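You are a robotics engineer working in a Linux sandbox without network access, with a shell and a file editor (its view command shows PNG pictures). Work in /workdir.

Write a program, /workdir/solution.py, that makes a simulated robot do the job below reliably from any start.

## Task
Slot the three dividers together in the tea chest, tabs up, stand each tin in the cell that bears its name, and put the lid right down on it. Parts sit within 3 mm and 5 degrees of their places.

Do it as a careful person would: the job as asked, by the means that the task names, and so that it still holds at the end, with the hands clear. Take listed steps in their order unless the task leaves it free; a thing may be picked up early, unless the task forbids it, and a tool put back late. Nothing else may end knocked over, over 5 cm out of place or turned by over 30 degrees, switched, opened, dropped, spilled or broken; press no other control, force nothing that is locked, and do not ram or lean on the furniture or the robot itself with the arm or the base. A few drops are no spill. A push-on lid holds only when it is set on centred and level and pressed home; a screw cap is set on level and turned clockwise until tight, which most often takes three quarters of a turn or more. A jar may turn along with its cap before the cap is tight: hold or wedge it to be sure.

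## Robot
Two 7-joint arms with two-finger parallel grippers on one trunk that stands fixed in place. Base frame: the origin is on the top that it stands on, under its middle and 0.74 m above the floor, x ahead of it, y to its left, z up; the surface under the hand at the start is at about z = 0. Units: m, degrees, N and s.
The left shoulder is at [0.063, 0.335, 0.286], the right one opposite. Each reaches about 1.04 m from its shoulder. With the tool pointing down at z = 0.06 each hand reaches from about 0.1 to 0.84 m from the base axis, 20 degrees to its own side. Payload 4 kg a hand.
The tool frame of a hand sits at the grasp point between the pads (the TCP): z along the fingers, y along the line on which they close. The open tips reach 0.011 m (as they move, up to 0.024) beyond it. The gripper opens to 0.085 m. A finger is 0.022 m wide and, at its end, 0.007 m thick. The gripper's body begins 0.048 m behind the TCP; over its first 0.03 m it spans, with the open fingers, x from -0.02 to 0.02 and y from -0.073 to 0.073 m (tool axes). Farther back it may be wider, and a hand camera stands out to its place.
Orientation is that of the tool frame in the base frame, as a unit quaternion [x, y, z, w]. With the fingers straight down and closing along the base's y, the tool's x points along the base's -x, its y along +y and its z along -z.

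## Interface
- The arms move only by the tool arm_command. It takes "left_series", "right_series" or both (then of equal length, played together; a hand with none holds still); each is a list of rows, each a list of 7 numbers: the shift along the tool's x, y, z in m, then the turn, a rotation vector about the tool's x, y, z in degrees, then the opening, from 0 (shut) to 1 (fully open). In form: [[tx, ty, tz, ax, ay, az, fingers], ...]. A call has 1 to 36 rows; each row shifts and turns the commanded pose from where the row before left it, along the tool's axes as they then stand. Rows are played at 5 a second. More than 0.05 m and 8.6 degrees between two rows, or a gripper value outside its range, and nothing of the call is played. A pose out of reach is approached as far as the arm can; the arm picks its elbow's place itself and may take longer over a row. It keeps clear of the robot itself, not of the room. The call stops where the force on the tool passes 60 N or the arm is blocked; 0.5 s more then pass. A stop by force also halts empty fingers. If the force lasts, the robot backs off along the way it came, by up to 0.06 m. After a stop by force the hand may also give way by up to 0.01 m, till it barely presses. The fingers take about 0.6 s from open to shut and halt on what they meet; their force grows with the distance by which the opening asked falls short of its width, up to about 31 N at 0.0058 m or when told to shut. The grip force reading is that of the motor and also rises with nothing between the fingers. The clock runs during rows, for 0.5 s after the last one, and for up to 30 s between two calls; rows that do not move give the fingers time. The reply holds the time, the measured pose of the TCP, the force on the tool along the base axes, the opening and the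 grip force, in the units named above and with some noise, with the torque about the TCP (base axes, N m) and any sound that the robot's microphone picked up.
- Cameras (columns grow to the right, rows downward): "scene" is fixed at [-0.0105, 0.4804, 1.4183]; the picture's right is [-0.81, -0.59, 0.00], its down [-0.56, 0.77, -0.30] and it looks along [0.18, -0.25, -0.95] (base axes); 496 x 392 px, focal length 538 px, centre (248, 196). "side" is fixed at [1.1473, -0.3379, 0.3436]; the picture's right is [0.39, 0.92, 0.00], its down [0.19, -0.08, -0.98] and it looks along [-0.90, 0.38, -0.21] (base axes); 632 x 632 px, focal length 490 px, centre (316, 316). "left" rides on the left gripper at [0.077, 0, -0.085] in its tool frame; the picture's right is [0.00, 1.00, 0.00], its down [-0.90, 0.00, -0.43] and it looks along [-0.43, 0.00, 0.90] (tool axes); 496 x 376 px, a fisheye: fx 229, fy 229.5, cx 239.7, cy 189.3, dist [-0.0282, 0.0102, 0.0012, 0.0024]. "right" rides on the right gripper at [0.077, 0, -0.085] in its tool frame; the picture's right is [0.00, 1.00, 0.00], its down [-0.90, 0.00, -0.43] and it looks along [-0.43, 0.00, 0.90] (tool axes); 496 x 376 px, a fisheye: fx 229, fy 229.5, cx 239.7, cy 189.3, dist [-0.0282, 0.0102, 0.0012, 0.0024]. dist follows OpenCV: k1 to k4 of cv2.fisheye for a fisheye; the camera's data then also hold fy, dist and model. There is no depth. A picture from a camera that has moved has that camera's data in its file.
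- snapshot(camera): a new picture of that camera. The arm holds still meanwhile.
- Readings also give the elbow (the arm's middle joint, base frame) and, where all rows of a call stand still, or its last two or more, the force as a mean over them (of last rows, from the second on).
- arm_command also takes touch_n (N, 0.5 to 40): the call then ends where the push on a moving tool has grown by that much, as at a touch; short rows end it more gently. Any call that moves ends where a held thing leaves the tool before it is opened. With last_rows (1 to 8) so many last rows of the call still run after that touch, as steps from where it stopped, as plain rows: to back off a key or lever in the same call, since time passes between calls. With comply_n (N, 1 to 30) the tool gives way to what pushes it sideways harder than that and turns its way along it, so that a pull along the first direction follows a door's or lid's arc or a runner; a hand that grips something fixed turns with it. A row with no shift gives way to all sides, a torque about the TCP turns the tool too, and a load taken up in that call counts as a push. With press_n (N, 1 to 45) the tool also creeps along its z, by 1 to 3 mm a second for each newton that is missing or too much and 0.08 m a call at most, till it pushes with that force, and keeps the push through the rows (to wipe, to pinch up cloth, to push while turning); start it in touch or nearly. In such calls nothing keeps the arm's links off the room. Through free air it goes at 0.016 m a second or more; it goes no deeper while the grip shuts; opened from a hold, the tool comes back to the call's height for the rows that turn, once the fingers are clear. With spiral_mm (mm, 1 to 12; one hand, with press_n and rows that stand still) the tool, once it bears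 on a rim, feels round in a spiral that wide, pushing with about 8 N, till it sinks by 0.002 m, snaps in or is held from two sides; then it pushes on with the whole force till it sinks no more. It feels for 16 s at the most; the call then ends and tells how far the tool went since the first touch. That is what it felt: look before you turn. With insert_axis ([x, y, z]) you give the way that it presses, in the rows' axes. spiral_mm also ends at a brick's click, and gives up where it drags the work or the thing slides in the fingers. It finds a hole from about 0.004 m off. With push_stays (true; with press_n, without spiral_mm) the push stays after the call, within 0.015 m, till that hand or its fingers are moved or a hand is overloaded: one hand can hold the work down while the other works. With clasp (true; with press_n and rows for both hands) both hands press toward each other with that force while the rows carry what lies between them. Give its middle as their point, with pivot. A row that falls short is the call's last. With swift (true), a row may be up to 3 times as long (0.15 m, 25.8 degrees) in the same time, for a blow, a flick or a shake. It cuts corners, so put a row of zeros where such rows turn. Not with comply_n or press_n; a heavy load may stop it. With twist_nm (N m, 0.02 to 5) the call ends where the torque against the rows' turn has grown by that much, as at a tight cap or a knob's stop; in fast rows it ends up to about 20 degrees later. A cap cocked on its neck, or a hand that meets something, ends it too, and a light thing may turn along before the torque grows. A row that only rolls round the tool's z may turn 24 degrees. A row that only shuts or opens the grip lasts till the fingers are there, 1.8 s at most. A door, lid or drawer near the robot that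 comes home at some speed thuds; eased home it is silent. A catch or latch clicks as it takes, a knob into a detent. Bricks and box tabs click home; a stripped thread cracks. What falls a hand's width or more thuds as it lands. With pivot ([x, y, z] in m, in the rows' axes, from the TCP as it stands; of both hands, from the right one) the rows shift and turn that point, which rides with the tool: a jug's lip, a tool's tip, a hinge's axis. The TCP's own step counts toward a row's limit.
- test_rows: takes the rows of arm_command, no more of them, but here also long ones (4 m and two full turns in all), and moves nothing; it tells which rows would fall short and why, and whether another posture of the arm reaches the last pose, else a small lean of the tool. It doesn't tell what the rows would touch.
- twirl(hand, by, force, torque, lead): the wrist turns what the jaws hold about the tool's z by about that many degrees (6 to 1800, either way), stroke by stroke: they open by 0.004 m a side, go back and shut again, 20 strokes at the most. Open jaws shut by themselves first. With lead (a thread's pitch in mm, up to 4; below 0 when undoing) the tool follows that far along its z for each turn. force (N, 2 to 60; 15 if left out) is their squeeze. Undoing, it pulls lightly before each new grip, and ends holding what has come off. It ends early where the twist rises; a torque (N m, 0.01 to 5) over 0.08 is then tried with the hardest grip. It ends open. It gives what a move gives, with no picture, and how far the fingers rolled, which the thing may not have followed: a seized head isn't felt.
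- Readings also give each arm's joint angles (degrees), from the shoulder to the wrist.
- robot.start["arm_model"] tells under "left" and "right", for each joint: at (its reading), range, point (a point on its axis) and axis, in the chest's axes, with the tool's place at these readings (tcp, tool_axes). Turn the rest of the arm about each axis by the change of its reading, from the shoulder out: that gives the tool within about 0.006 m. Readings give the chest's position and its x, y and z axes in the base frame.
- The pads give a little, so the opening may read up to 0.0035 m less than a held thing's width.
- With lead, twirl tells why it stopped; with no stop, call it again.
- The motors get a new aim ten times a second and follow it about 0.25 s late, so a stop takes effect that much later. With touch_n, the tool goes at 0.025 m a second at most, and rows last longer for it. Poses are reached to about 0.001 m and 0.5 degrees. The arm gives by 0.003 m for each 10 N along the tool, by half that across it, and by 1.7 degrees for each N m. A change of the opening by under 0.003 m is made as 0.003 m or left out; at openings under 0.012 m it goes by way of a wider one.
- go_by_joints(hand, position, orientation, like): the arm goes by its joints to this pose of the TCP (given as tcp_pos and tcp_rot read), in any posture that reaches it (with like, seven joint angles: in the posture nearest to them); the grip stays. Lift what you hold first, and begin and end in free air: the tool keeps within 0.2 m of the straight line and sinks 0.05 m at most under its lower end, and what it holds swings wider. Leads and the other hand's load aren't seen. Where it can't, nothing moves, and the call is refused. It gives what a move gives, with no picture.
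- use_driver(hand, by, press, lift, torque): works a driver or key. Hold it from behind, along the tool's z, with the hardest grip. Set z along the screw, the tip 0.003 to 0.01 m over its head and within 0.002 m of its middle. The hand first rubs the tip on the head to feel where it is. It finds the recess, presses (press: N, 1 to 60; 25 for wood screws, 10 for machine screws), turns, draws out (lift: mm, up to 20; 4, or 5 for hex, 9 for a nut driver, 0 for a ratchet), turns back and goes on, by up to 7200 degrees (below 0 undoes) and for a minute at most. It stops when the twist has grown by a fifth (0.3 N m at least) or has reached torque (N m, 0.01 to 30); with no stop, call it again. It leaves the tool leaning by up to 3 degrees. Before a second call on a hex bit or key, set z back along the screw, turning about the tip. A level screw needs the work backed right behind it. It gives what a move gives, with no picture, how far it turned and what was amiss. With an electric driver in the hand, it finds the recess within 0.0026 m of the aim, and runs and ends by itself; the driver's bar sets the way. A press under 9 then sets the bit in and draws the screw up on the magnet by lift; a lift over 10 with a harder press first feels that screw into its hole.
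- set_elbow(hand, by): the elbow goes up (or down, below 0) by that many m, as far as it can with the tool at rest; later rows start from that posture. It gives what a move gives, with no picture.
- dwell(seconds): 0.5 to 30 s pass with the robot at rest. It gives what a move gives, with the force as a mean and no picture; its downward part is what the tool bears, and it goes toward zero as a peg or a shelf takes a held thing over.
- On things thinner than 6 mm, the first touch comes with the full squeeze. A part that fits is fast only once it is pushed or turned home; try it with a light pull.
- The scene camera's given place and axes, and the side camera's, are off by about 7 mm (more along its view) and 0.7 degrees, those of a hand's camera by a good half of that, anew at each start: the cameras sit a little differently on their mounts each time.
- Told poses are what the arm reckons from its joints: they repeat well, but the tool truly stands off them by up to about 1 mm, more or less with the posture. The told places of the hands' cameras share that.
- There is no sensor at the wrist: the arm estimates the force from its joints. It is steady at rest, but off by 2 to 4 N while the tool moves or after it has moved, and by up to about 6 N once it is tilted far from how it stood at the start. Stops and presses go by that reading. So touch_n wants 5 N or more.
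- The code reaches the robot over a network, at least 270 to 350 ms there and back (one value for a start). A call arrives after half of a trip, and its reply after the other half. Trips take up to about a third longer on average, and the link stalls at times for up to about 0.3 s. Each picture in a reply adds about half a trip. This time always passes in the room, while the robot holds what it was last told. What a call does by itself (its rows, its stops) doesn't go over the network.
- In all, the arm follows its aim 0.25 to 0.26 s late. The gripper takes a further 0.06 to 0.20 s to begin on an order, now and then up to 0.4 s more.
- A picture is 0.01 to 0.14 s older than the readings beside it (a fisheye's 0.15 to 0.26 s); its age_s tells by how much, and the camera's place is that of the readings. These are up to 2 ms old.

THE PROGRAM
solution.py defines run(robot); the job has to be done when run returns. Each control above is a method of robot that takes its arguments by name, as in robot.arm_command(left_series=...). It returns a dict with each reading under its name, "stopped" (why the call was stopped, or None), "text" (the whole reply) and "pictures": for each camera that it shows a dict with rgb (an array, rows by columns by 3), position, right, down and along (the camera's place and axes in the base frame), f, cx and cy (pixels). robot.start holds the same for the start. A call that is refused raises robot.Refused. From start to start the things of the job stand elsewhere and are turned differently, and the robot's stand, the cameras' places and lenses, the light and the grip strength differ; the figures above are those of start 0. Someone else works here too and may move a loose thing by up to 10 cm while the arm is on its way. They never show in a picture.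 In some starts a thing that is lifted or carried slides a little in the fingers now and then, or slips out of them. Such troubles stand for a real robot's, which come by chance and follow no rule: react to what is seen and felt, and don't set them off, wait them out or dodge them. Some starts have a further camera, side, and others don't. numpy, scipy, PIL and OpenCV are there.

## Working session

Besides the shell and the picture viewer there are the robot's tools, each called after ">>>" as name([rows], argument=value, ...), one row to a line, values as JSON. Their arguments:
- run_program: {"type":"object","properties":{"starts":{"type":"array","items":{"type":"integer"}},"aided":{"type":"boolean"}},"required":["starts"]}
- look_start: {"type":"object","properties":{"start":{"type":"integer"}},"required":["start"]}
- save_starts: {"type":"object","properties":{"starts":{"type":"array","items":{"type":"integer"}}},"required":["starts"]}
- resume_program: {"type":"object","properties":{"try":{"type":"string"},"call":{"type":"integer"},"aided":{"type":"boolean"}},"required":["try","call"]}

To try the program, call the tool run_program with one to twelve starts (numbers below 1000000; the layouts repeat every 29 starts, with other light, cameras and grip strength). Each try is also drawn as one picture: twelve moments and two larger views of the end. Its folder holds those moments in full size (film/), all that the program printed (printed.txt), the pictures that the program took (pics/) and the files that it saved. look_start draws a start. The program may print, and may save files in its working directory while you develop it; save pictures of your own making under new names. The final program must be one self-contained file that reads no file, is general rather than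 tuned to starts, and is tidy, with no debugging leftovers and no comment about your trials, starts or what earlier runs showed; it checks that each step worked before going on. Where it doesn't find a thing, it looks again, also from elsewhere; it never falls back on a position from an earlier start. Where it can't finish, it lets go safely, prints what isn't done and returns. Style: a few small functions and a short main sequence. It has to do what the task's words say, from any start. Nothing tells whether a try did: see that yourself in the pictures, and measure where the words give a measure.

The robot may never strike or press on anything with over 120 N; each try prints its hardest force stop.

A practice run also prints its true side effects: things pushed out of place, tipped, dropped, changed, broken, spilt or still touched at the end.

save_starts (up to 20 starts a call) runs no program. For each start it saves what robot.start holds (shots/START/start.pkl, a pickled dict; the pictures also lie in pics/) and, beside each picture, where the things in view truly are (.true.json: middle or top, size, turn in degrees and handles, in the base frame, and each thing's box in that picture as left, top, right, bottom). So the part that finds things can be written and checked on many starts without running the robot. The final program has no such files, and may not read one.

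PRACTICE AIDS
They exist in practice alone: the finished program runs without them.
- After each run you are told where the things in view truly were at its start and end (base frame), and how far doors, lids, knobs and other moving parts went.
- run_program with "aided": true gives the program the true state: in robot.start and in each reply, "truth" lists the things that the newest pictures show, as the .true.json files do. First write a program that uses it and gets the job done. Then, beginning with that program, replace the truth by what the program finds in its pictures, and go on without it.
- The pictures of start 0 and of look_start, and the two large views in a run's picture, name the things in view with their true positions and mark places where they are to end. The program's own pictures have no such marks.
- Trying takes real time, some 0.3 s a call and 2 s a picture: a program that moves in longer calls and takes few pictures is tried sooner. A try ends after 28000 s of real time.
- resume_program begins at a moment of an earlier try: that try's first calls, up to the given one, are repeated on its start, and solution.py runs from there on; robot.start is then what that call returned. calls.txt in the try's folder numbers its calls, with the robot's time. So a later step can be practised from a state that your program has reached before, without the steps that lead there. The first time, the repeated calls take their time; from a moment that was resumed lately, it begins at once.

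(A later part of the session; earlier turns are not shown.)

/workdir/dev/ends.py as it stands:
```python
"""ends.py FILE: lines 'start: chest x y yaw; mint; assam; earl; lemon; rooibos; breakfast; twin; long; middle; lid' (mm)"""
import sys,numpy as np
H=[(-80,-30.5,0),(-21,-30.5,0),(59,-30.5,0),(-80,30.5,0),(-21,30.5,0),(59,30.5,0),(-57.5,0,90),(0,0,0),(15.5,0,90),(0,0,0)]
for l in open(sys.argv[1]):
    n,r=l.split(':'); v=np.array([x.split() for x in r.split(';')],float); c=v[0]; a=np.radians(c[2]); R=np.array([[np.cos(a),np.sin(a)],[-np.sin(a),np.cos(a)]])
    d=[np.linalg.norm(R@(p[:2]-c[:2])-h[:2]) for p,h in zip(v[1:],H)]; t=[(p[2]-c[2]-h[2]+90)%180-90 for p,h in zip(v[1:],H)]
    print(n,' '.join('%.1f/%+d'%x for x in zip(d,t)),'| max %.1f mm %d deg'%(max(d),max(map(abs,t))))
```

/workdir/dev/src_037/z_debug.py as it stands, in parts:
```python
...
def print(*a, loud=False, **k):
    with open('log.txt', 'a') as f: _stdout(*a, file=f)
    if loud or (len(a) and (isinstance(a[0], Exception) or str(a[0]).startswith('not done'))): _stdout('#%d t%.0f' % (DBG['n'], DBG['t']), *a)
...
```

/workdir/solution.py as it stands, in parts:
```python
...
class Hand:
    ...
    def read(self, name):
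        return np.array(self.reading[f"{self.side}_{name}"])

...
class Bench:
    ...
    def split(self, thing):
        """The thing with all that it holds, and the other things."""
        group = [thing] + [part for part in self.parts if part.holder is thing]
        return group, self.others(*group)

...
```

>>> run_program(starts=[196,197,198,199,200,201,202,203,204,205,206,207])

```text
start 196: the program ran to its end; ended at 1057 s after 307 calls; force stops 0; side effects: none; picture: runs/037_start196/film.png
truly, at the start (base frame, m): tea chest middle [0.333, 0.044, 0.027], turned 92.0 degrees; mint tin middle [0.234, 0.478, 0.031], turned 119.0 degrees; assam tin middle [0.378, 0.318, 0.031], turned 11.0 degrees; earl grey tin middle [0.212, 0.225, 0.031], turned 132.0 degrees; lemon tin middle [0.456, 0.125, 0.031], turned 78.0 degrees; rooibos tin middle [0.222, 0.333, 0.031], turned -90.0 degrees; breakfast tin middle [0.391, 0.461, 0.031], turned 112.0 degrees; twin tab divider middle [0.422, -0.17, 0.035], turned -171.0 degrees; long divider middle [0.415, -0.126, 0.035], turned -171.0 degrees; middle tab divider middle [0.429, -0.215, 0.035], turned -171.0 degrees; tea chest lid middle [0.434, -0.398, 0.028], turned -63.0 degrees; divider stand middle [0.422, -0.17, 0.011], turned 99.0 degrees
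truly, at the end (base frame, m): tea chest middle [0.333, 0.044, 0.027], turned 92.0 degrees; mint tin middle [0.367, -0.035, 0.041], turned -86.0 degrees; assam tin middle [0.364, 0.024, 0.041], turned -88.0 degrees; earl grey tin middle [0.362, 0.104, 0.041], turned -88.0 degrees; lemon tin middle [0.305, -0.038, 0.041], turned 92.0 degrees; rooibos tin middle [0.303, 0.021, 0.041], turned -88.0 degrees; breakfast tin middle [0.3, 0.1, 0.041], turned 92.0 degrees; twin tab divider middle [0.335, -0.014, 0.039], turned -178.0 degrees; long divider middle [0.332, 0.044, 0.039], turned 92.0 degrees; middle tab divider middle [0.332, 0.059, 0.039], turned -177.0 degrees; tea chest lid middle [0.333, 0.044, 0.074], turned -88.0 degrees; mug middle [0.06, -0.5, 0.048], turned -140.0 degrees; mug middle [0.06, 0.6, 0.048], turned -140.0 degrees; divider stand middle [0.422, -0.171, 0.011], turned 99.0 degrees
the middle tab divider slipped out of the fingers
the assam tin slipped out of the fingers
the earl grey tin was missed by the fingers

start 197: the program ran to its end; ended at 926 s after 293 calls; force stops 0; side effects: none; picture: runs/037_start197/film.png
truly, at the start (base frame, m): tea chest middle [0.364, -0.039, 0.027], turned 176.0 degrees; mint tin middle [0.536, -0.404, 0.031], turned 8.0 degrees; assam tin middle [0.333, -0.272, 0.031], turned 169.0 degrees; earl grey tin middle [0.481, -0.208, 0.031], turned 55.0 degrees; lemon tin middle [0.208, -0.235, 0.031], turned 145.0 degrees; rooibos tin middle [0.304, -0.382, 0.031], turned -8.0 degrees; breakfast tin middle [0.192, -0.432, 0.031], turned 78.0 degrees; twin tab divider middle [0.326, 0.16, 0.035], turned -5.0 degrees; long divider middle [0.323, 0.115, 0.035], turned -5.0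 degrees; middle tab divider middle [0.33, 0.205, 0.035], turned -5.0 degrees; tea chest lid middle [0.331, 0.374, 0.028], turned -101.0 degrees; divider stand middle [0.326, 0.16, 0.011], turned -95.0 degrees; mug middle [0.59, -0.6, 0.048], turned 40.0 degrees
truly, at the end (base frame, m): tea chest middle [0.364, -0.039, 0.027], turned 176.0 degrees; mint tin middle [0.446, -0.014, 0.041], turned -5.0 degrees; assam tin middle [0.387, -0.009, 0.041], turned -4.0 degrees; earl grey tin middle [0.307, -0.003, 0.041], turned 176.0 degrees; lemon tin middle [0.442, -0.075, 0.041], turned 175.0 degrees; rooibos tin middle [0.383, -0.07, 0.041], turned -4.0 degrees; breakfast tin middle [0.303, -0.064, 0.041], turned 176.0 degrees; twin tab divider middle [0.421, -0.043, 0.039], turned -94.0 degrees; long divider middle [0.364, -0.039, 0.039], turned 176.0 degrees; middle tab divider middle [0.349, -0.038, 0.039], turned -95.0 degrees; tea chest lid middle [0.364, -0.039, 0.074], turned 175.0 degrees; mug middle [0.59, 0.5, 0.048], turned 40.0 degrees; mug middle [0.59, -0.6, 0.048], turned 40.0 degrees; divider stand middle [0.326, 0.161, 0.011], turned -95.0 degrees
the long divider slipped out of the fingers
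the middle tab divider slipped out of the fingers

start 198: the program ran to its end; ended at 782 s after 255 calls; force stops 0; side effects: none; picture: runs/037_start198/film.png
truly, at the start (base frame, m): tea chest middle [0.307, -0.011, 0.027], turned 86.0 degrees; mint tin middle [0.162, 0.375, 0.031], turned 67.0 degrees; assam tin middle [0.409, 0.342, 0.031], turned 24.0 degrees; earl grey tin middle [0.164, 0.104, 0.031], turned 9.0 degrees; lemon tin middle [0.251, 0.194, 0.031], turned 142.0 degrees; rooibos tin middle [0.122, 0.201, 0.031], turned 0.0 degrees; breakfast tin middle [0.298, 0.429, 0.031], turned -40.0 degrees; twin tab divider middle [0.363, -0.211, 0.035], turned 180.0 degrees; long divider middle [0.363, -0.166, 0.035], turned 180.0 degrees; middle tab divider middle [0.363, -0.256, 0.035], turned 180.0 degrees; tea chest lid middle [0.407, -0.394, 0.028], turned -163.0 degrees; divider stand middle [0.363, -0.211, 0.011], turned 90.0 degrees
truly, at the end (base frame, m): tea chest middle [0.308, -0.012, 0.027], turned 86.0 degrees; mint tin middle [0.333, -0.092, 0.041], turned 86.0 degrees; assam tin middle [0.337, -0.035, 0.041], turned 87.0 degrees; earl grey tin middle [0.343, 0.044, 0.041], turned 86.0 degrees; lemon tin middle [0.272, -0.09, 0.041], turned 86.0 degrees; rooibos tin middle [0.277, -0.031, 0.041], turned 86.0 degrees; breakfast tin middle [0.281, 0.049, 0.041], turned -94.0 degrees; twin tab divider middle [0.304, -0.069, 0.039], turned 176.0 degrees; long divider middle [0.308, -0.012, 0.039], turned 86.0 degrees; middle tab divider middle [0.309, 0.003, 0.039], turned 176.0 degrees; tea chest lid middle [0.308, -0.011, 0.074], turned -94.0 degrees; divider stand middle [0.363, -0.212, 0.011],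 turned 90.0 degrees; mug middle [0.06, -0.55, 0.048], turned -140.0 degrees; mug middle [0.06, 0.55, 0.048], turned -140.0 degrees

start 199: the program ran to its end; ended at 750 s after 240 calls; force stops 0; side effects: none; picture: runs/037_start199/film.png
truly, at the start (base frame, m): tea chest middle [0.387, 0.076, 0.027], turned -6.0 degrees; mint tin middle [0.371, 0.346, 0.031], turned -125.0 degrees; assam tin middle [0.279, 0.262, 0.031], turned 35.0 degrees; earl grey tin middle [0.151, 0.183, 0.031], turned 39.0 degrees; lemon tin middle [0.439, 0.23, 0.031], turned -11.0 degrees; rooibos tin middle [0.19, 0.392, 0.031], turned 33.0 degrees; breakfast tin middle [0.489, 0.533, 0.031], turned -138.0 degrees; twin tab divider middle [0.357, -0.169, 0.035], turned -158.0 degrees; long divider middle [0.34, -0.127, 0.035], turned -158.0 degrees; middle tab divider middle [0.373, -0.21, 0.035], turned -158.0 degrees; tea chest lid middle [0.377, -0.372, 0.028], turned -160.0 degrees; divider stand middle [0.357, -0.169, 0.011], turned 112.0 degrees
truly, at the end (base frame, m): tea chest middle [0.387, 0.076, 0.027], turned -6.0 degrees; mint tin middle [0.303, 0.054, 0.041], turned 175.0 degrees; assam tin middle [0.363, 0.049, 0.041], turned 174.0 degrees; earl grey tin middle [0.442, 0.039, 0.041], turned -6.0 degrees; lemon tin middle [0.311, 0.115, 0.041], turned -7.0 degrees; rooibos tin middle [0.369, 0.109, 0.041], turned -6.0 degrees; breakfast tin middle [0.449, 0.1, 0.041], turned 174.0 degrees; twin tab divider middle [0.33, 0.082, 0.039], turned 84.0 degrees; long divider middle [0.386, 0.076, 0.039], turned -6.0 degrees; middle tab divider middle [0.402, 0.074, 0.039], turned 84.0 degrees; tea chest lid middle [0.387, 0.076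, 0.074], turned -6.0 degrees; mug middle [0.06, -0.5, 0.048], turned -140.0 degrees; mug middle [0.06, 0.6, 0.048], turned -140.0 degrees; divider stand middle [0.356, -0.168, 0.011], turned 112.0 degrees

start 200: the program ran to its end; ended at 698 s after 202 calls; force stops 0; side effects: none; picture: runs/037_start200/film.png
truly, at the start (base frame, m): tea chest middle [0.313, 0.142, 0.027], turned -85.0 degrees; mint tin middle [0.526, -0.167, 0.031], turned 104.0 degrees; assam tin middle [0.272, -0.184, 0.031], turned -105.0 degrees; earl grey tin middle [0.549, 0.107, 0.031], turned -63.0 degrees; lemon tin middle [0.184, -0.021, 0.031], turned -3.0 degrees; rooibos tin middle [0.484, 0.001, 0.031], turned -94.0 degrees; breakfast tin middle [0.149, -0.232, 0.031], turned -116.0 degrees; twin tab divider middle [0.406, 0.385, 0.035], turned 1.0 degrees; long divider middle [0.407, 0.34, 0.035], turned 1.0 degrees; middle tab divider middle [0.405, 0.43, 0.035], turned 1.0 degrees; tea chest lid middle [0.288, 0.599, 0.028], turned -119.0 degrees; divider stand middle [0.406, 0.385, 0.011], turned -89.0 degrees; mug middle [0.59, 0.7, 0.048], turned 40.0 degrees
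truly, at the end (base frame, m): tea chest middle [0.313, 0.142, 0.027], turned -85.0 degrees; mint tin middle [0.278, 0.219, 0.041], turned -86.0 degrees; assam tin middle [0.282, 0.161, 0.041], turned -85.0 degrees; earl grey tin middle [0.287, 0.081, 0.041], turned 95.0 degrees; lemon tin middle [0.338, 0.225, 0.041], turned 95.0 degrees; rooibos tin middle [0.342, 0.166, 0.041], turned 95.0 degrees; breakfast tin middle [0.35, 0.085, 0.041], turned 94.0 degrees; twin tab divider middle [0.309, 0.2, 0.039], turned 5.0 degrees; long divider middle [0.313, 0.142, 0.039], turned -85.0 degrees; middle tab divider middle [0.314, 0.126, 0.039], turned 5.0 degrees; tea chest lid middle [0.314, 0.142, 0.074], turned 95.0 degrees; divider stand middle [0.406, 0.385, 0.011], turned -89.0 degrees; mug middle [0.59, -0.4, 0.048], turned 40.0 degrees; mug middle [0.59, 0.7, 0.048], turned 40.0 degrees

start 201: the program ran to its end; ended at 735 s after 227 calls; force stops 0; side effects: none; picture: runs/037_start201/film.png
truly, at the start (base frame, m): tea chest middle [0.384, -0.03, 0.027], turned 4.0 degrees; mint tin middle [0.524, -0.408, 0.031], turned 4.0 degrees; assam tin middle [0.261, -0.294, 0.031], turned 88.0 degrees; earl grey tin middle [0.449, -0.17, 0.031], turned 8.0 degrees; lemon tin middle [0.3, -0.197, 0.031], turned 99.0 degrees; rooibos tin middle [0.418, -0.277, 0.031], turned 131.0 degrees; breakfast tin middle [0.173, -0.35, 0.031], turned 57.0 degrees; twin tab divider middle [0.445, 0.151, 0.035], turned 9.0 degrees; long divider middle [0.452, 0.107, 0.035], turned 9.0 degrees; middle tab divider middle [0.439, 0.196, 0.035], turned 9.0 degrees; tea chest lid middle [0.386, 0.407, 0.028], turned -177.0 degrees; divider stand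 middle [0.445, 0.151, 0.011], turned -81.0 degrees; mug middle [0.59, -0.6, 0.048], turned 40.0 degrees; mug middle [0.59, 0.5, 0.048], turned 40.0 degrees
truly, at the end (base frame, m): tea chest middle [0.384, -0.03, 0.027], turned 4.0 degrees; mint tin middle [0.306, -0.066, 0.041], turned 6.0 degrees; assam tin middle [0.365, -0.063, 0.041], turned 4.0 degrees; earl grey tin middle [0.445, -0.056, 0.041], turned 5.0 degrees; lemon tin middle [0.301, -0.007, 0.041], turned 4.0 degrees; rooibos tin middle [0.361, -0.001, 0.041], turned 5.0 degrees; breakfast tin middle [0.441, 0.006, 0.041], turned -176.0 degrees; twin tab divider middle [0.326, -0.035, 0.039], turned -86.0 degrees; long divider middle [0.383, -0.03, 0.039], turned 4.0 degrees; middle tab divider middle [0.399, -0.029, 0.039], turned -86.0 degrees; tea chest lid middle [0.384, -0.031, 0.074], turned -176.0 degrees; mug middle [0.59, 0.5, 0.048], turned 40.0 degrees; mug middle [0.59, -0.6, 0.048], turned 40.0 degrees; divider stand middle [0.445, 0.151, 0.011], turned -81.0 degrees

start 202: the program ran to its end; ended at 901 s after 268 calls; force stops 0; side effects: none; picture: runs/037_start202/film.png
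truly, at the start (base frame, m): tea chest middle [0.332, 0.059, 0.027], turned -89.0 degrees; mint tin middle [0.353, -0.33, 0.031], turned -58.0 degrees; assam tin middle [0.25, -0.25, 0.031], turned 32.0 degrees; earl grey tin middle [0.536, 0.011, 0.031], turned -65.0 degrees; lemon tin middle [0.17, -0.016, 0.031], turned 20.0 degrees; rooibos tin middle [0.488, -0.288, 0.031], turned -145.0 degrees; breakfast tin middle [0.25, -0.408, 0.031], turned -169.0 degrees; twin tab divider middle [0.275, 0.272, 0.035], turned 3.0 degrees; long divider middle [0.277, 0.227, 0.035], turned 3.0 degrees; middle tab divider middle [0.273, 0.317, 0.035], turned 3.0 degrees; tea chest lid middle [0.233, 0.499, 0.028], turned -70.0 degrees; divider stand middle [0.275, 0.272, 0.011], turned -87.0 degrees
truly, at the end (base frame, m): tea chest middle [0.332, 0.059, 0.027], turned -89.0 degrees; mint tin middle [0.3, 0.138, 0.041], turned -90.0 degrees; assam tin middle [0.302, 0.079, 0.041], turned 91.0 degrees; earl grey tin middle [0.302, 0.0, 0.041], turned 91.0 degrees; lemon tin middle [0.361, 0.14, 0.041], turned 91.0 degrees; rooibos tin middle [0.362, 0.08, 0.041], turned 91.0 degrees; breakfast tin middle [0.364, 0.001, 0.041], turned -89.0 degrees; twin tab divider middle [0.331, 0.117, 0.039], turned 1.0 degrees; long divider middle [0.332, 0.059, 0.039], turned -89.0 degrees; middle tab divider middle [0.332, 0.043, 0.039], turned 1.0 degrees; tea chest lid middle [0.332, 0.058, 0.074], turned 91.0 degrees; mug middle [0.59, -0.5, 0.048], turned 40.0 degrees; mug middle [0.59, 0.6, 0.048], turned 40.0 degrees; divider stand middle [0.275, 0.272, 0.011], turned -87.0 degrees
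the assam tin slipped out of the fingers

start 203: the program ran to its end; ended at 828 s after 266 calls; force stops 0; side effects: none; picture: runs/037_start203/film.png
truly, at the start (base frame, m): tea chest middle [0.267, 0.061, 0.027], turned 86.0 degrees; mint tin middle [0.07, 0.437, 0.031], turned -166.0 degrees; assam tin middle [0.364, 0.367, 0.031], turned 121.0 degrees; earl grey tin middle [0.124, 0.124, 0.031], turned -140.0 degrees; lemon tin middle [0.447, 0.256, 0.031], turned -176.0 degrees; rooibos tin middle [0.186, 0.281, 0.031], turned -58.0 degrees; breakfast tin middle [0.409, 0.481, 0.031], turned -148.0 degrees; twin tab divider middle [0.246, -0.149, 0.035], turned 178.0 degrees; long divider middle [0.247, -0.104, 0.035], turned 178.0 degrees; middle tab divider middle [0.244, -0.194, 0.035], turned 178.0 degrees; tea chest lid middle [0.322, -0.343, 0.028], turned 166.0 degrees; divider stand middle [0.246, -0.149, 0.011], turned 88.0 degrees
truly, at the end (base frame, m): tea chest middle [0.267, 0.061, 0.027], turned 86.0 degrees; mint tin middle [0.291, -0.022, 0.041], turned 85.0 degrees; assam tin middle [0.297, 0.037, 0.041], turned 86.0 degrees; earl grey tin middle [0.301, 0.118, 0.041], turned -94.0 degrees; lemon tin middle [0.23, -0.017, 0.041], turned 86.0 degrees; rooibos tin middle [0.236, 0.043, 0.041], turned -95.0 degrees; breakfast tin middle [0.241, 0.122, 0.041], turned -94.0 degrees; twin tab divider middle [0.263, 0.004, 0.039], turned 175.0 degrees; long divider middle [0.268, 0.061, 0.039], turned 86.0 degrees; middle tab divider middle [0.269, 0.076, 0.039], turned 176.0 degrees; tea chest lid middle [0.267, 0.062, 0.074], turned 86.0 degrees; mug middle [0.01, -0.5, 0.048], turned -140.0 degrees
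the mint tin slipped out of the fingers

start 204: the program ran to its end; ended at 823 s after 259 calls; force stops 0; side effects: none; picture: runs/037_start204/film.png
truly, at the start (base frame, m): tea chest middle [0.327, 0.039, 0.027], turned -106.0 degrees; mint tin middle [0.372, -0.26, 0.031], turned -113.0 degrees; assam tin middle [0.176, -0.192, 0.031], turned -71.0 degrees; earl grey tin middle [0.394, -0.152, 0.031], turned -101.0 degrees; lemon tin middle [0.288, -0.185, 0.031], turned 82.0 degrees; rooibos tin middle [0.488, -0.235, 0.031], turned -166.0 degrees; breakfast tin middle [0.289, -0.454, 0.031], turned 103.0 degrees; twin tab divider middle [0.252, 0.273, 0.035], turned 9.0 degrees; long divider middle [0.259, 0.228, 0.035], turned 9.0 degrees; middle tab divider middle [0.245, 0.317, 0.035], turned 9.0 degrees; tea chest lid middle [0.345, 0.434, 0.028], turned -178.0 degrees; divider stand middle [0.252, 0.273, 0.011], turned -81.0 degrees
truly, at the end (base frame, m): tea chest middle [0.325, 0.039, 0.027], turned -105.0 degrees; mint tin middle [0.317, 0.126, 0.041], turned 75.0 degrees; assam tin middle [0.301, 0.067, 0.041], turned -105.0 degrees; earl grey tin middle [0.28, -0.01, 0.041], turned 75.0 degrees; lemon tin middle [0.376, 0.108, 0.041], turned -105.0 degrees; rooibos tin middle [0.359, 0.052, 0.041], turned 75.0 degrees; breakfast tin middle [0.339, -0.025, 0.041], turned -106.0 degrees; twin tab divider middle [0.34, 0.095, 0.039], turned -16.0 degrees; long divider middle [0.325, 0.04, 0.039], turned -105.0 degrees; middle tab divider middle [0.32, 0.025, 0.039], turned -16.0 degrees; tea chest lid middle [0.325, 0.039, 0.074], turned -105.0 degrees; mug middle [0.59, -0.5, 0.048], turned 40.0 degrees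; mug middle [0.59, 0.6, 0.048], turned 40.0 degrees; divider stand middle [0.252, 0.272, 0.011], turned -81.0 degrees

start 205: the program ran to its end; ended at 927 s after 272 calls; force stops 0; side effects: none; picture: runs/037_start205/film.png
truly, at the start (base frame, m): tea chest middle [0.263, -0.025, 0.027], turned -171.0 degrees; mint tin middle [0.169, 0.451, 0.031], turned 41.0 degrees; assam tin middle [0.424, 0.278, 0.031], turned -58.0 degrees; earl grey tin middle [0.027, 0.111, 0.031], turned 95.0 degrees; lemon tin middle [0.366, 0.192, 0.031], turned 115.0 degrees; rooibos tin middle [0.271, 0.217, 0.031], turned 13.0 degrees; breakfast tin middle [0.265, 0.329, 0.031], turned 91.0 degrees; twin tab divider middle [0.246, -0.214, 0.035], turned 174.0 degrees; long divider middle [0.25, -0.17, 0.035], turned 174.0 degrees; middle tab divider middle [0.242, -0.259, 0.035], turned 174.0 degrees; tea chest lid middle [0.328, -0.44, 0.028], turned -133.0 degrees; divider stand middle [0.246, -0.214, 0.011], turned 84.0 degrees
truly, at the end (base frame, m): tea chest middle [0.263, -0.024, 0.027], turned -171.0 degrees; mint tin middle [0.338, 0.019, 0.041], turned -171.0 degrees; assam tin middle [0.279, 0.008, 0.041], turned 9.0 degrees; earl grey tin middle [0.201, -0.004, 0.041], turned 9.0 degrees; lemon tin middle [0.348, -0.042, 0.041], turned -171.0 degrees; rooibos tin middle [0.289, -0.051, 0.041], turned -171.0 degrees; breakfast tin middle [0.21, -0.064, 0.041], turned 9.0 degrees; twin tab divider middle [0.32, -0.015, 0.039], turned -81.0 degrees; long divider middle [0.264, -0.025, 0.039], turned -171.0 degrees; middle tab divider middle [0.248, -0.027, 0.039], turned 99.0 degrees; tea chest lid middle [0.264, -0.024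, 0.074], turned 9.0 degrees; divider stand middle [0.246, -0.214, 0.011], turned 84.0 degrees; mug middle [0.01, 0.55, 0.048], turned -140.0 degrees; mug middle [0.01, -0.55, 0.048], turned -140.0 degrees
the earl grey tin slipped out of the fingers
the earl grey tin slipped out of the fingers

start 206: the program ran to its end; ended at 823 s after 254 calls; force stops 0; side effects: none; picture: runs/037_start206/film.png
truly, at the start (base frame, m): tea chest middle [0.288, -0.065, 0.027], turned -80.0 degrees; mint tin middle [0.468, -0.45, 0.031], turned 123.0 degrees; assam tin middle [0.282, -0.266, 0.031], turned 178.0 degrees; earl grey tin middle [0.46, -0.227, 0.031], turned -60.0 degrees; lemon tin middle [0.191, -0.249, 0.031], turned -34.0 degrees; rooibos tin middle [0.553, -0.292, 0.031], turned -66.0 degrees; breakfast tin middle [0.247, -0.415, 0.031], turned 45.0 degrees; twin tab divider middle [0.296, 0.148, 0.035], turned 1.0 degrees; long divider middle [0.297, 0.103, 0.035], turned 1.0 degrees; middle tab divider middle [0.296, 0.193, 0.035], turned 1.0 degrees; tea chest lid middle [0.295, 0.385, 0.028], turned 62.0 degrees; mug middle [0.59, -0.6, 0.048], turned 40.0 degrees; divider stand middle [0.296, 0.148, 0.011], turned -89.0 degrees
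truly, at the end (base frame, m): tea chest middle [0.288, -0.065, 0.027], turned -80.0 degrees; mint tin middle [0.244, 0.009, 0.041], turned -80.0 degrees; assam tin middle [0.254, -0.049, 0.041], turned 100.0 degrees; earl grey tin middle [0.268, -0.127, 0.041], turned 100.0 degrees; lemon tin middle [0.304, 0.019, 0.041], turned -80.0 degrees; rooibos tin middle [0.314, -0.039, 0.041], turned 100.0 degrees; breakfast tin middle [0.329, -0.116, 0.041], turned 100.0 degrees; twin tab divider middle [0.278, -0.008, 0.039], turned 10.0 degrees; long divider middle [0.288, -0.065, 0.039], turned -80.0 degrees; middle tab divider middle [0.29, -0.081, 0.039], turned 10.0 degrees; tea chest lid middle [0.289, -0.065, 0.074], turned -80.0 degrees; mug middle [0.59, 0.5, 0.048], turned 40.0 degrees; mug middle [0.59, -0.6, 0.048], turned 40.0 degrees
the breakfast tin was missed by the fingers

start 207: the program ran to its end; ended at 859 s after 247 calls; force stops 0; side effects: none; picture: runs/037_start207/film.png
truly, at the start (base frame, m): tea chest middle [0.314, -0.007, 0.027], turned -82.0 degrees; mint tin middle [0.281, 0.279, 0.031], turned 141.0 degrees; assam tin middle [0.384, 0.321, 0.031], turned 73.0 degrees; earl grey tin middle [0.225, 0.176, 0.031], turned 47.0 degrees; lemon tin middle [0.527, 0.129, 0.031], turned -110.0 degrees; rooibos tin middle [0.335, 0.185, 0.031], turned 122.0 degrees; breakfast tin middle [0.456, 0.451, 0.031], turned -5.0 degrees; twin tab divider middle [0.219, -0.228, 0.035], turned -169.0 degrees; long divider middle [0.21, -0.184, 0.035], turned -169.0 degrees; middle tab divider middle [0.227, -0.272, 0.035], turned -169.0 degrees; tea chest lid middle [0.296, -0.45, 0.028], turned 47.0 degrees; divider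 stand middle [0.219, -0.228, 0.011], turned 101.0 degrees
truly, at the end (base frame, m): tea chest middle [0.314, -0.006, 0.027], turned -82.0 degrees; mint tin middle [0.273, 0.068, 0.041], turned -82.0 degrees; assam tin middle [0.282, 0.009, 0.041], turned 97.0 degrees; earl grey tin middle [0.292, -0.069, 0.041], turned -82.0 degrees; lemon tin middle [0.334, 0.077, 0.041], turned 98.0 degrees; rooibos tin middle [0.342, 0.018, 0.041], turned 97.0 degrees; breakfast tin middle [0.353, -0.061, 0.041], turned -82.0 degrees; twin tab divider middle [0.306, 0.05, 0.039], turned 8.0 degrees; long divider middle [0.314, -0.006, 0.039], turned -82.0 degrees; middle tab divider middle [0.316, -0.022, 0.039], turned 8.0 degrees; tea chest lid middle [0.314, -0.006, 0.074], turned -82.0 degrees; mug middle [0.06, -0.55, 0.048], turned -140.0 degrees; mug middle [0.06, 0.55, 0.048], turned -140.0 degrees; divider stand middle [0.218, -0.228, 0.011], turned 101.0 degrees
the earl grey tin was missed by the fingers
```

```bash
cd /workdir && cat > /tmp/e37.txt <<'EOF'
184: 207 -29 -179; 286 2 -179; 228 2 0; 148 1 -180; 288 -58 -180; 229 -59 1; 149 -60 0; 265 -28 -89; 207 -29 -179; 192 -30 -90; 207 -29 0
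186: 292 33 107; 345 -33 -73; 328 22 107; 305 99 108; 287 -53 -73; 269 3 107; 245 80 108; 310 -22 -163; 293 33 107; 288 47 -162; 292 33 107
187: 374 -6 7; 297 -46 -173; 355 -39 -173; 435 -29 6; 290 15 7; 349 22 7; 428 32 -173; 316 -12 96; 374 -6 7; 389 -4 97; 374 -6 -174
188: 342 -4 168; 428 8 -12; 371 21 168; 291 38 -13; 414 -51 168; 356 -39 167; 279 -21 -12; 399 -17 -102; 342 -4 168; 327 -1 -102; 343 -4 167
189: 283 18 -18; 197 13 162; 253 -5 162; 330 -29 162; 215 72 -18; 272 54 -16; 347 29 162; 228 36 72; 283 18 -17; 297 14 72; 283 19 163
190: 299 150 -2; 219 121 -2; 277 120 176; 356 117 179; 220 182 -1; 279 181 178; 359 178 -2; 242 151 -92; 299 150 -2; 314 149 88; 300 149 -2
191: 227 -36 -168; 299 9 12; 241 -3 -168; 163 -18 11; 310 -51 -169; 253 -62 -168; 176 -79 12; 283 -25 102; 227 -37 -168; 212 -40 -79; 228 -36 12
192: 280 1 -176; 358 38 -176; 299 34 5; 220 28 -176; 362 -23 4; 304 -26 -175; 223 -33 4; 337 6 -86; 280 1 -176; 265 0 -86; 280 1 -176
193: 396 5 -170; 469 48 -169; 412 39 -170; 333 25 -171; 479 -12 11; 422 -22 -170; 343 -36 10; 453 15 -80; 396 5 -170; 381 3 100; 396 6 -170
194: 262 32 77; 274 -54 75; 287 3 77; 306 82 -103; 215 -40 74; 228 18 -102; 246 96 77; 249 -24 167; 263 32 77; 266 47 167; 262 33 77
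195: 268 62 -153; 326 125 -153; 273 99 27; 202 61 -152; 353 71 28; 302 45 -153; 230 7 27; 320 88 -63; 268 62 -153; 254 54 -63; 269 61 27
196: 333 44 92; 367 -35 -86; 364 24 -88; 362 104 -88; 305 -38 92; 303 21 -88; 300 100 92; 335 -14 -178; 332 44 92; 332 59 -177; 333 44 -88
197: 364 -39 176; 446 -14 -5; 387 -9 -4; 307 -3 176; 442 -75 175; 383 -70 -4; 303 -64 176; 421 -43 -94; 364 -39 176; 349 -38 -95; 364 -39 175
198: 308 -12 86; 333 -92 86; 337 -35 87; 343 44 86; 272 -90 86; 277 -31 86; 281 49 -94; 304 -69 176; 308 -12 86; 309 3 176; 308 -11 -94
199: 387 76 -6; 303 54 175; 363 49 174; 442 39 -6; 311 115 -7; 369 109 -6; 449 100 174; 330 82 84; 386 76 -6; 402 74 84; 387 76 -6
200: 313 142 -85; 278 219 -86; 282 161 -85; 287 81 95; 338 225 95; 342 166 95; 350 85 94; 309 200 5; 313 142 -85; 314 126 5; 314 142 95
201: 384 -30 4; 306 -66 6; 365 -63 4; 445 -56 5; 301 -7 4; 361 -1 5; 441 6 -176; 326 -35 -86; 383 -30 4; 399 -29 -86; 384 -31 -176
202: 332 59 -89; 300 138 -90; 302 79 91; 302 0 91; 361 140 91; 362 80 91; 364 1 -89; 331 117 1; 332 59 -89; 332 43 1; 332 58 91
203: 267 61 86; 291 -22 85; 297 37 86; 301 118 -94; 230 -17 86; 236 43 -95; 241 122 -94; 263 4 175; 268 61 86; 269 76 176; 267 62 86
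204: 325 39 -105; 317 126 75; 301 67 -105; 280 -10 75; 376 108 -105; 359 52 75; 339 -25 -106; 340 95 -16; 325 40 -105; 320 25 -16; 325 39 -105
205: 263 -24 -171; 338 19 -171; 279 8 9; 201 -4 9; 348 -42 -171; 289 -51 -171; 210 -64 9; 320 -15 -81; 264 -25 -171; 248 -27 99; 264 -24 9
206: 288 -65 -80; 244 9 -80; 254 -49 100; 268 -127 100; 304 19 -80; 314 -39 100; 329 -116 100; 278 -8 10; 288 -65 -80; 290 -81 10; 289 -65 -80
207: 314 -6 -82; 273 68 -82; 282 9 97; 292 -69 -82; 334 77 98; 342 18 97; 353 -61 -82; 306 50 8; 314 -6 -82; 316 -22 8; 314 -6 -82
EOF
python dev/ends.py /tmp/e37.txt | cut -d'|' -f2 | paste <(cut -d: -f1 /tmp/e37.txt) - ; md5sum solution.py runs/037_start196/solution.py; cat runs/037_start*/printed.txt | sed 's/^the .* \(slipped\|was missed\)/\1/' | sort | uniq -c; grep -l slipped runs/037_start*/printed.txt | wc -l; grep -n -i -E 'truth|pickle|open\(|debug|start [0-9]' solution.py; python - <<'EOF'
import cv2,glob,numpy as np
ims=[]
for n in range(196,208):
    fs=sorted(glob.glob(f'/workdir/runs/037_start{n}/pics/*.png'),key=lambda f:int(f.split('/')[-1].split('_')[0]))
    im=cv2.imread(fs[-1])[:300,40:460].copy(); cv2.putText(im,str(n),(5,25),0,.8,(0,0,255),2); ims.append(im)
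cv2.imwrite('/workdir/pics/m.png',np.vstack([np.hstack(ims[i:i+4]) for i in (0,4,8)]))
EOF
```

```text
184	 max 1.0 mm 1 deg
186	 max 1.6 mm 1 deg
187	 max 1.9 mm 1 deg
188	 max 2.2 mm 1 deg
189	 max 1.6 mm 2 deg
190	 max 1.7 mm 2 deg
191	 max 2.4 mm 1 deg
192	 max 2.2 mm 1 deg
193	 max 1.4 mm 1 deg
194	 max 1.7 mm 3 deg
195	 max 1.6 mm 1 deg
196	 max 2.0 mm 2 deg
197	 max 1.5 mm 1 deg
198	 max 1.9 mm 1 deg
199	 max 1.3 mm 1 deg
200	 max 2.4 mm 1 deg
201	 max 2.1 mm 2 deg
202	 max 1.0 mm 1 deg
203	 max 1.4 mm 1 deg
204	 max 2.0 mm 1 deg
205	 max 1.4 mm 0 deg
206	 max 1.9 mm 0 deg
207	 max 1.9 mm 1 deg
0d811d32e83025d5305a10c9d4d568a9  solution.py
0d811d32e83025d5305a10c9d4d568a9  runs/037_start196/solution.py
      8 slipped out of the fingers
      3 was missed by the fingers
5
```

View /workdir/pics/m.png

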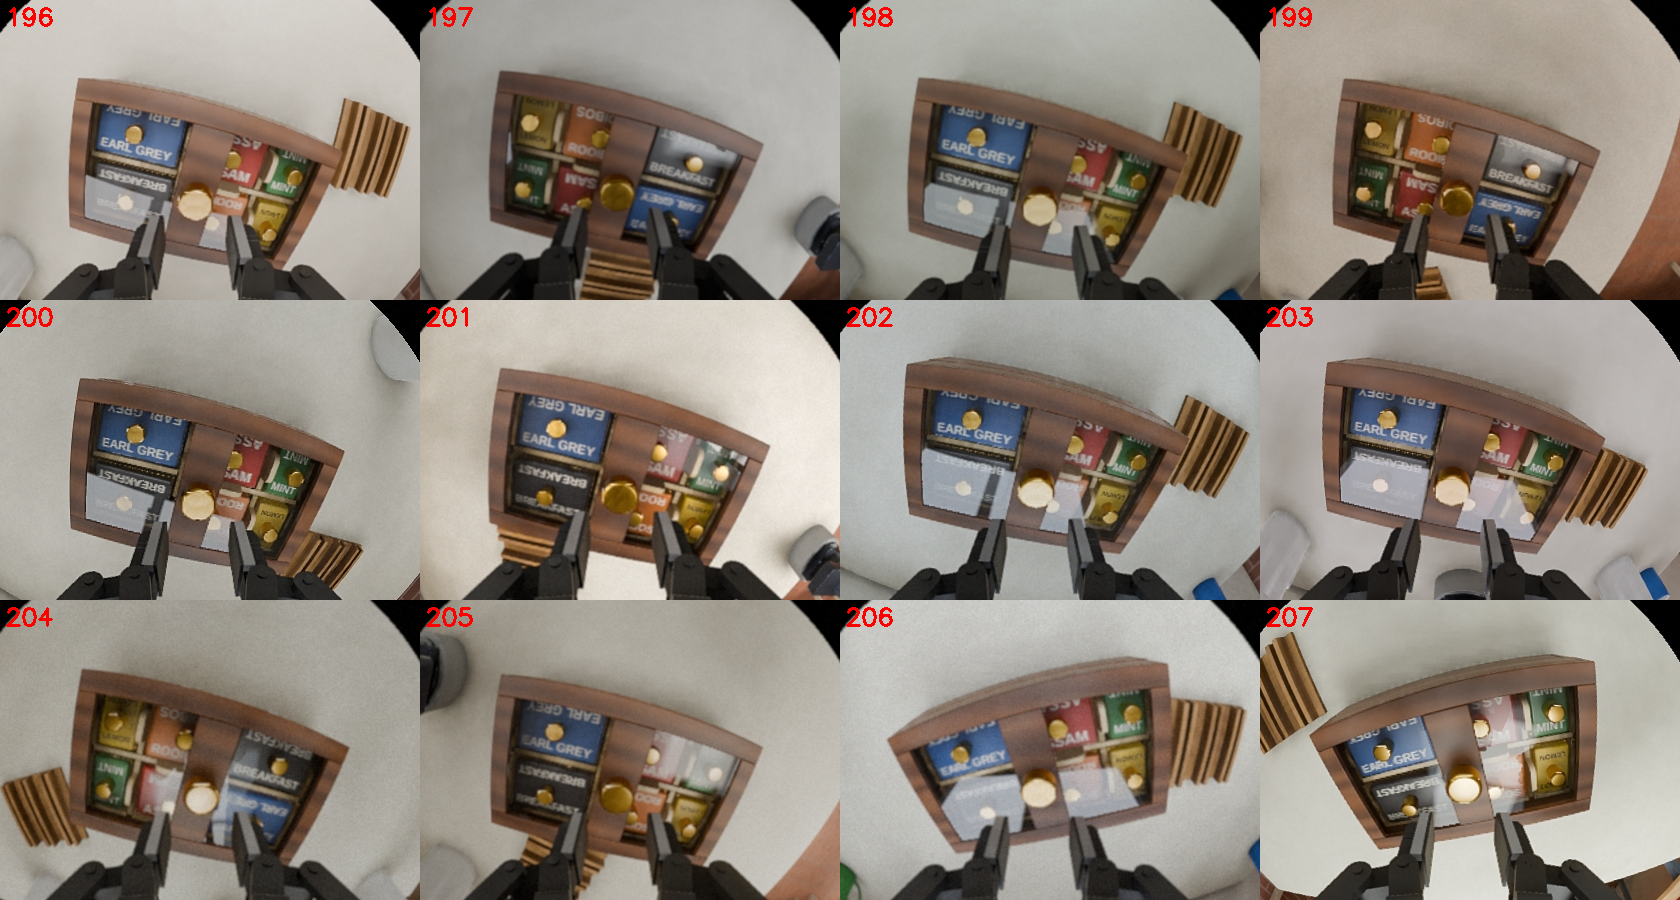

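```bash
cd /workdir && md5sum solution.py /tmp/final_037.py && wc -l solution.py && python3 -c "import ast;ast.parse(open('solution.py').read());print('parses')" && grep -nE "open\(|pickle|truth|imwrite|\.save\(" solution.py | head
```

```text
0d811d32e83025d5305a10c9d4d568a9  solution.py
0d811d32e83025d5305a10c9d4d568a9  /tmp/final_037.py
1616 solution.py
parses
```

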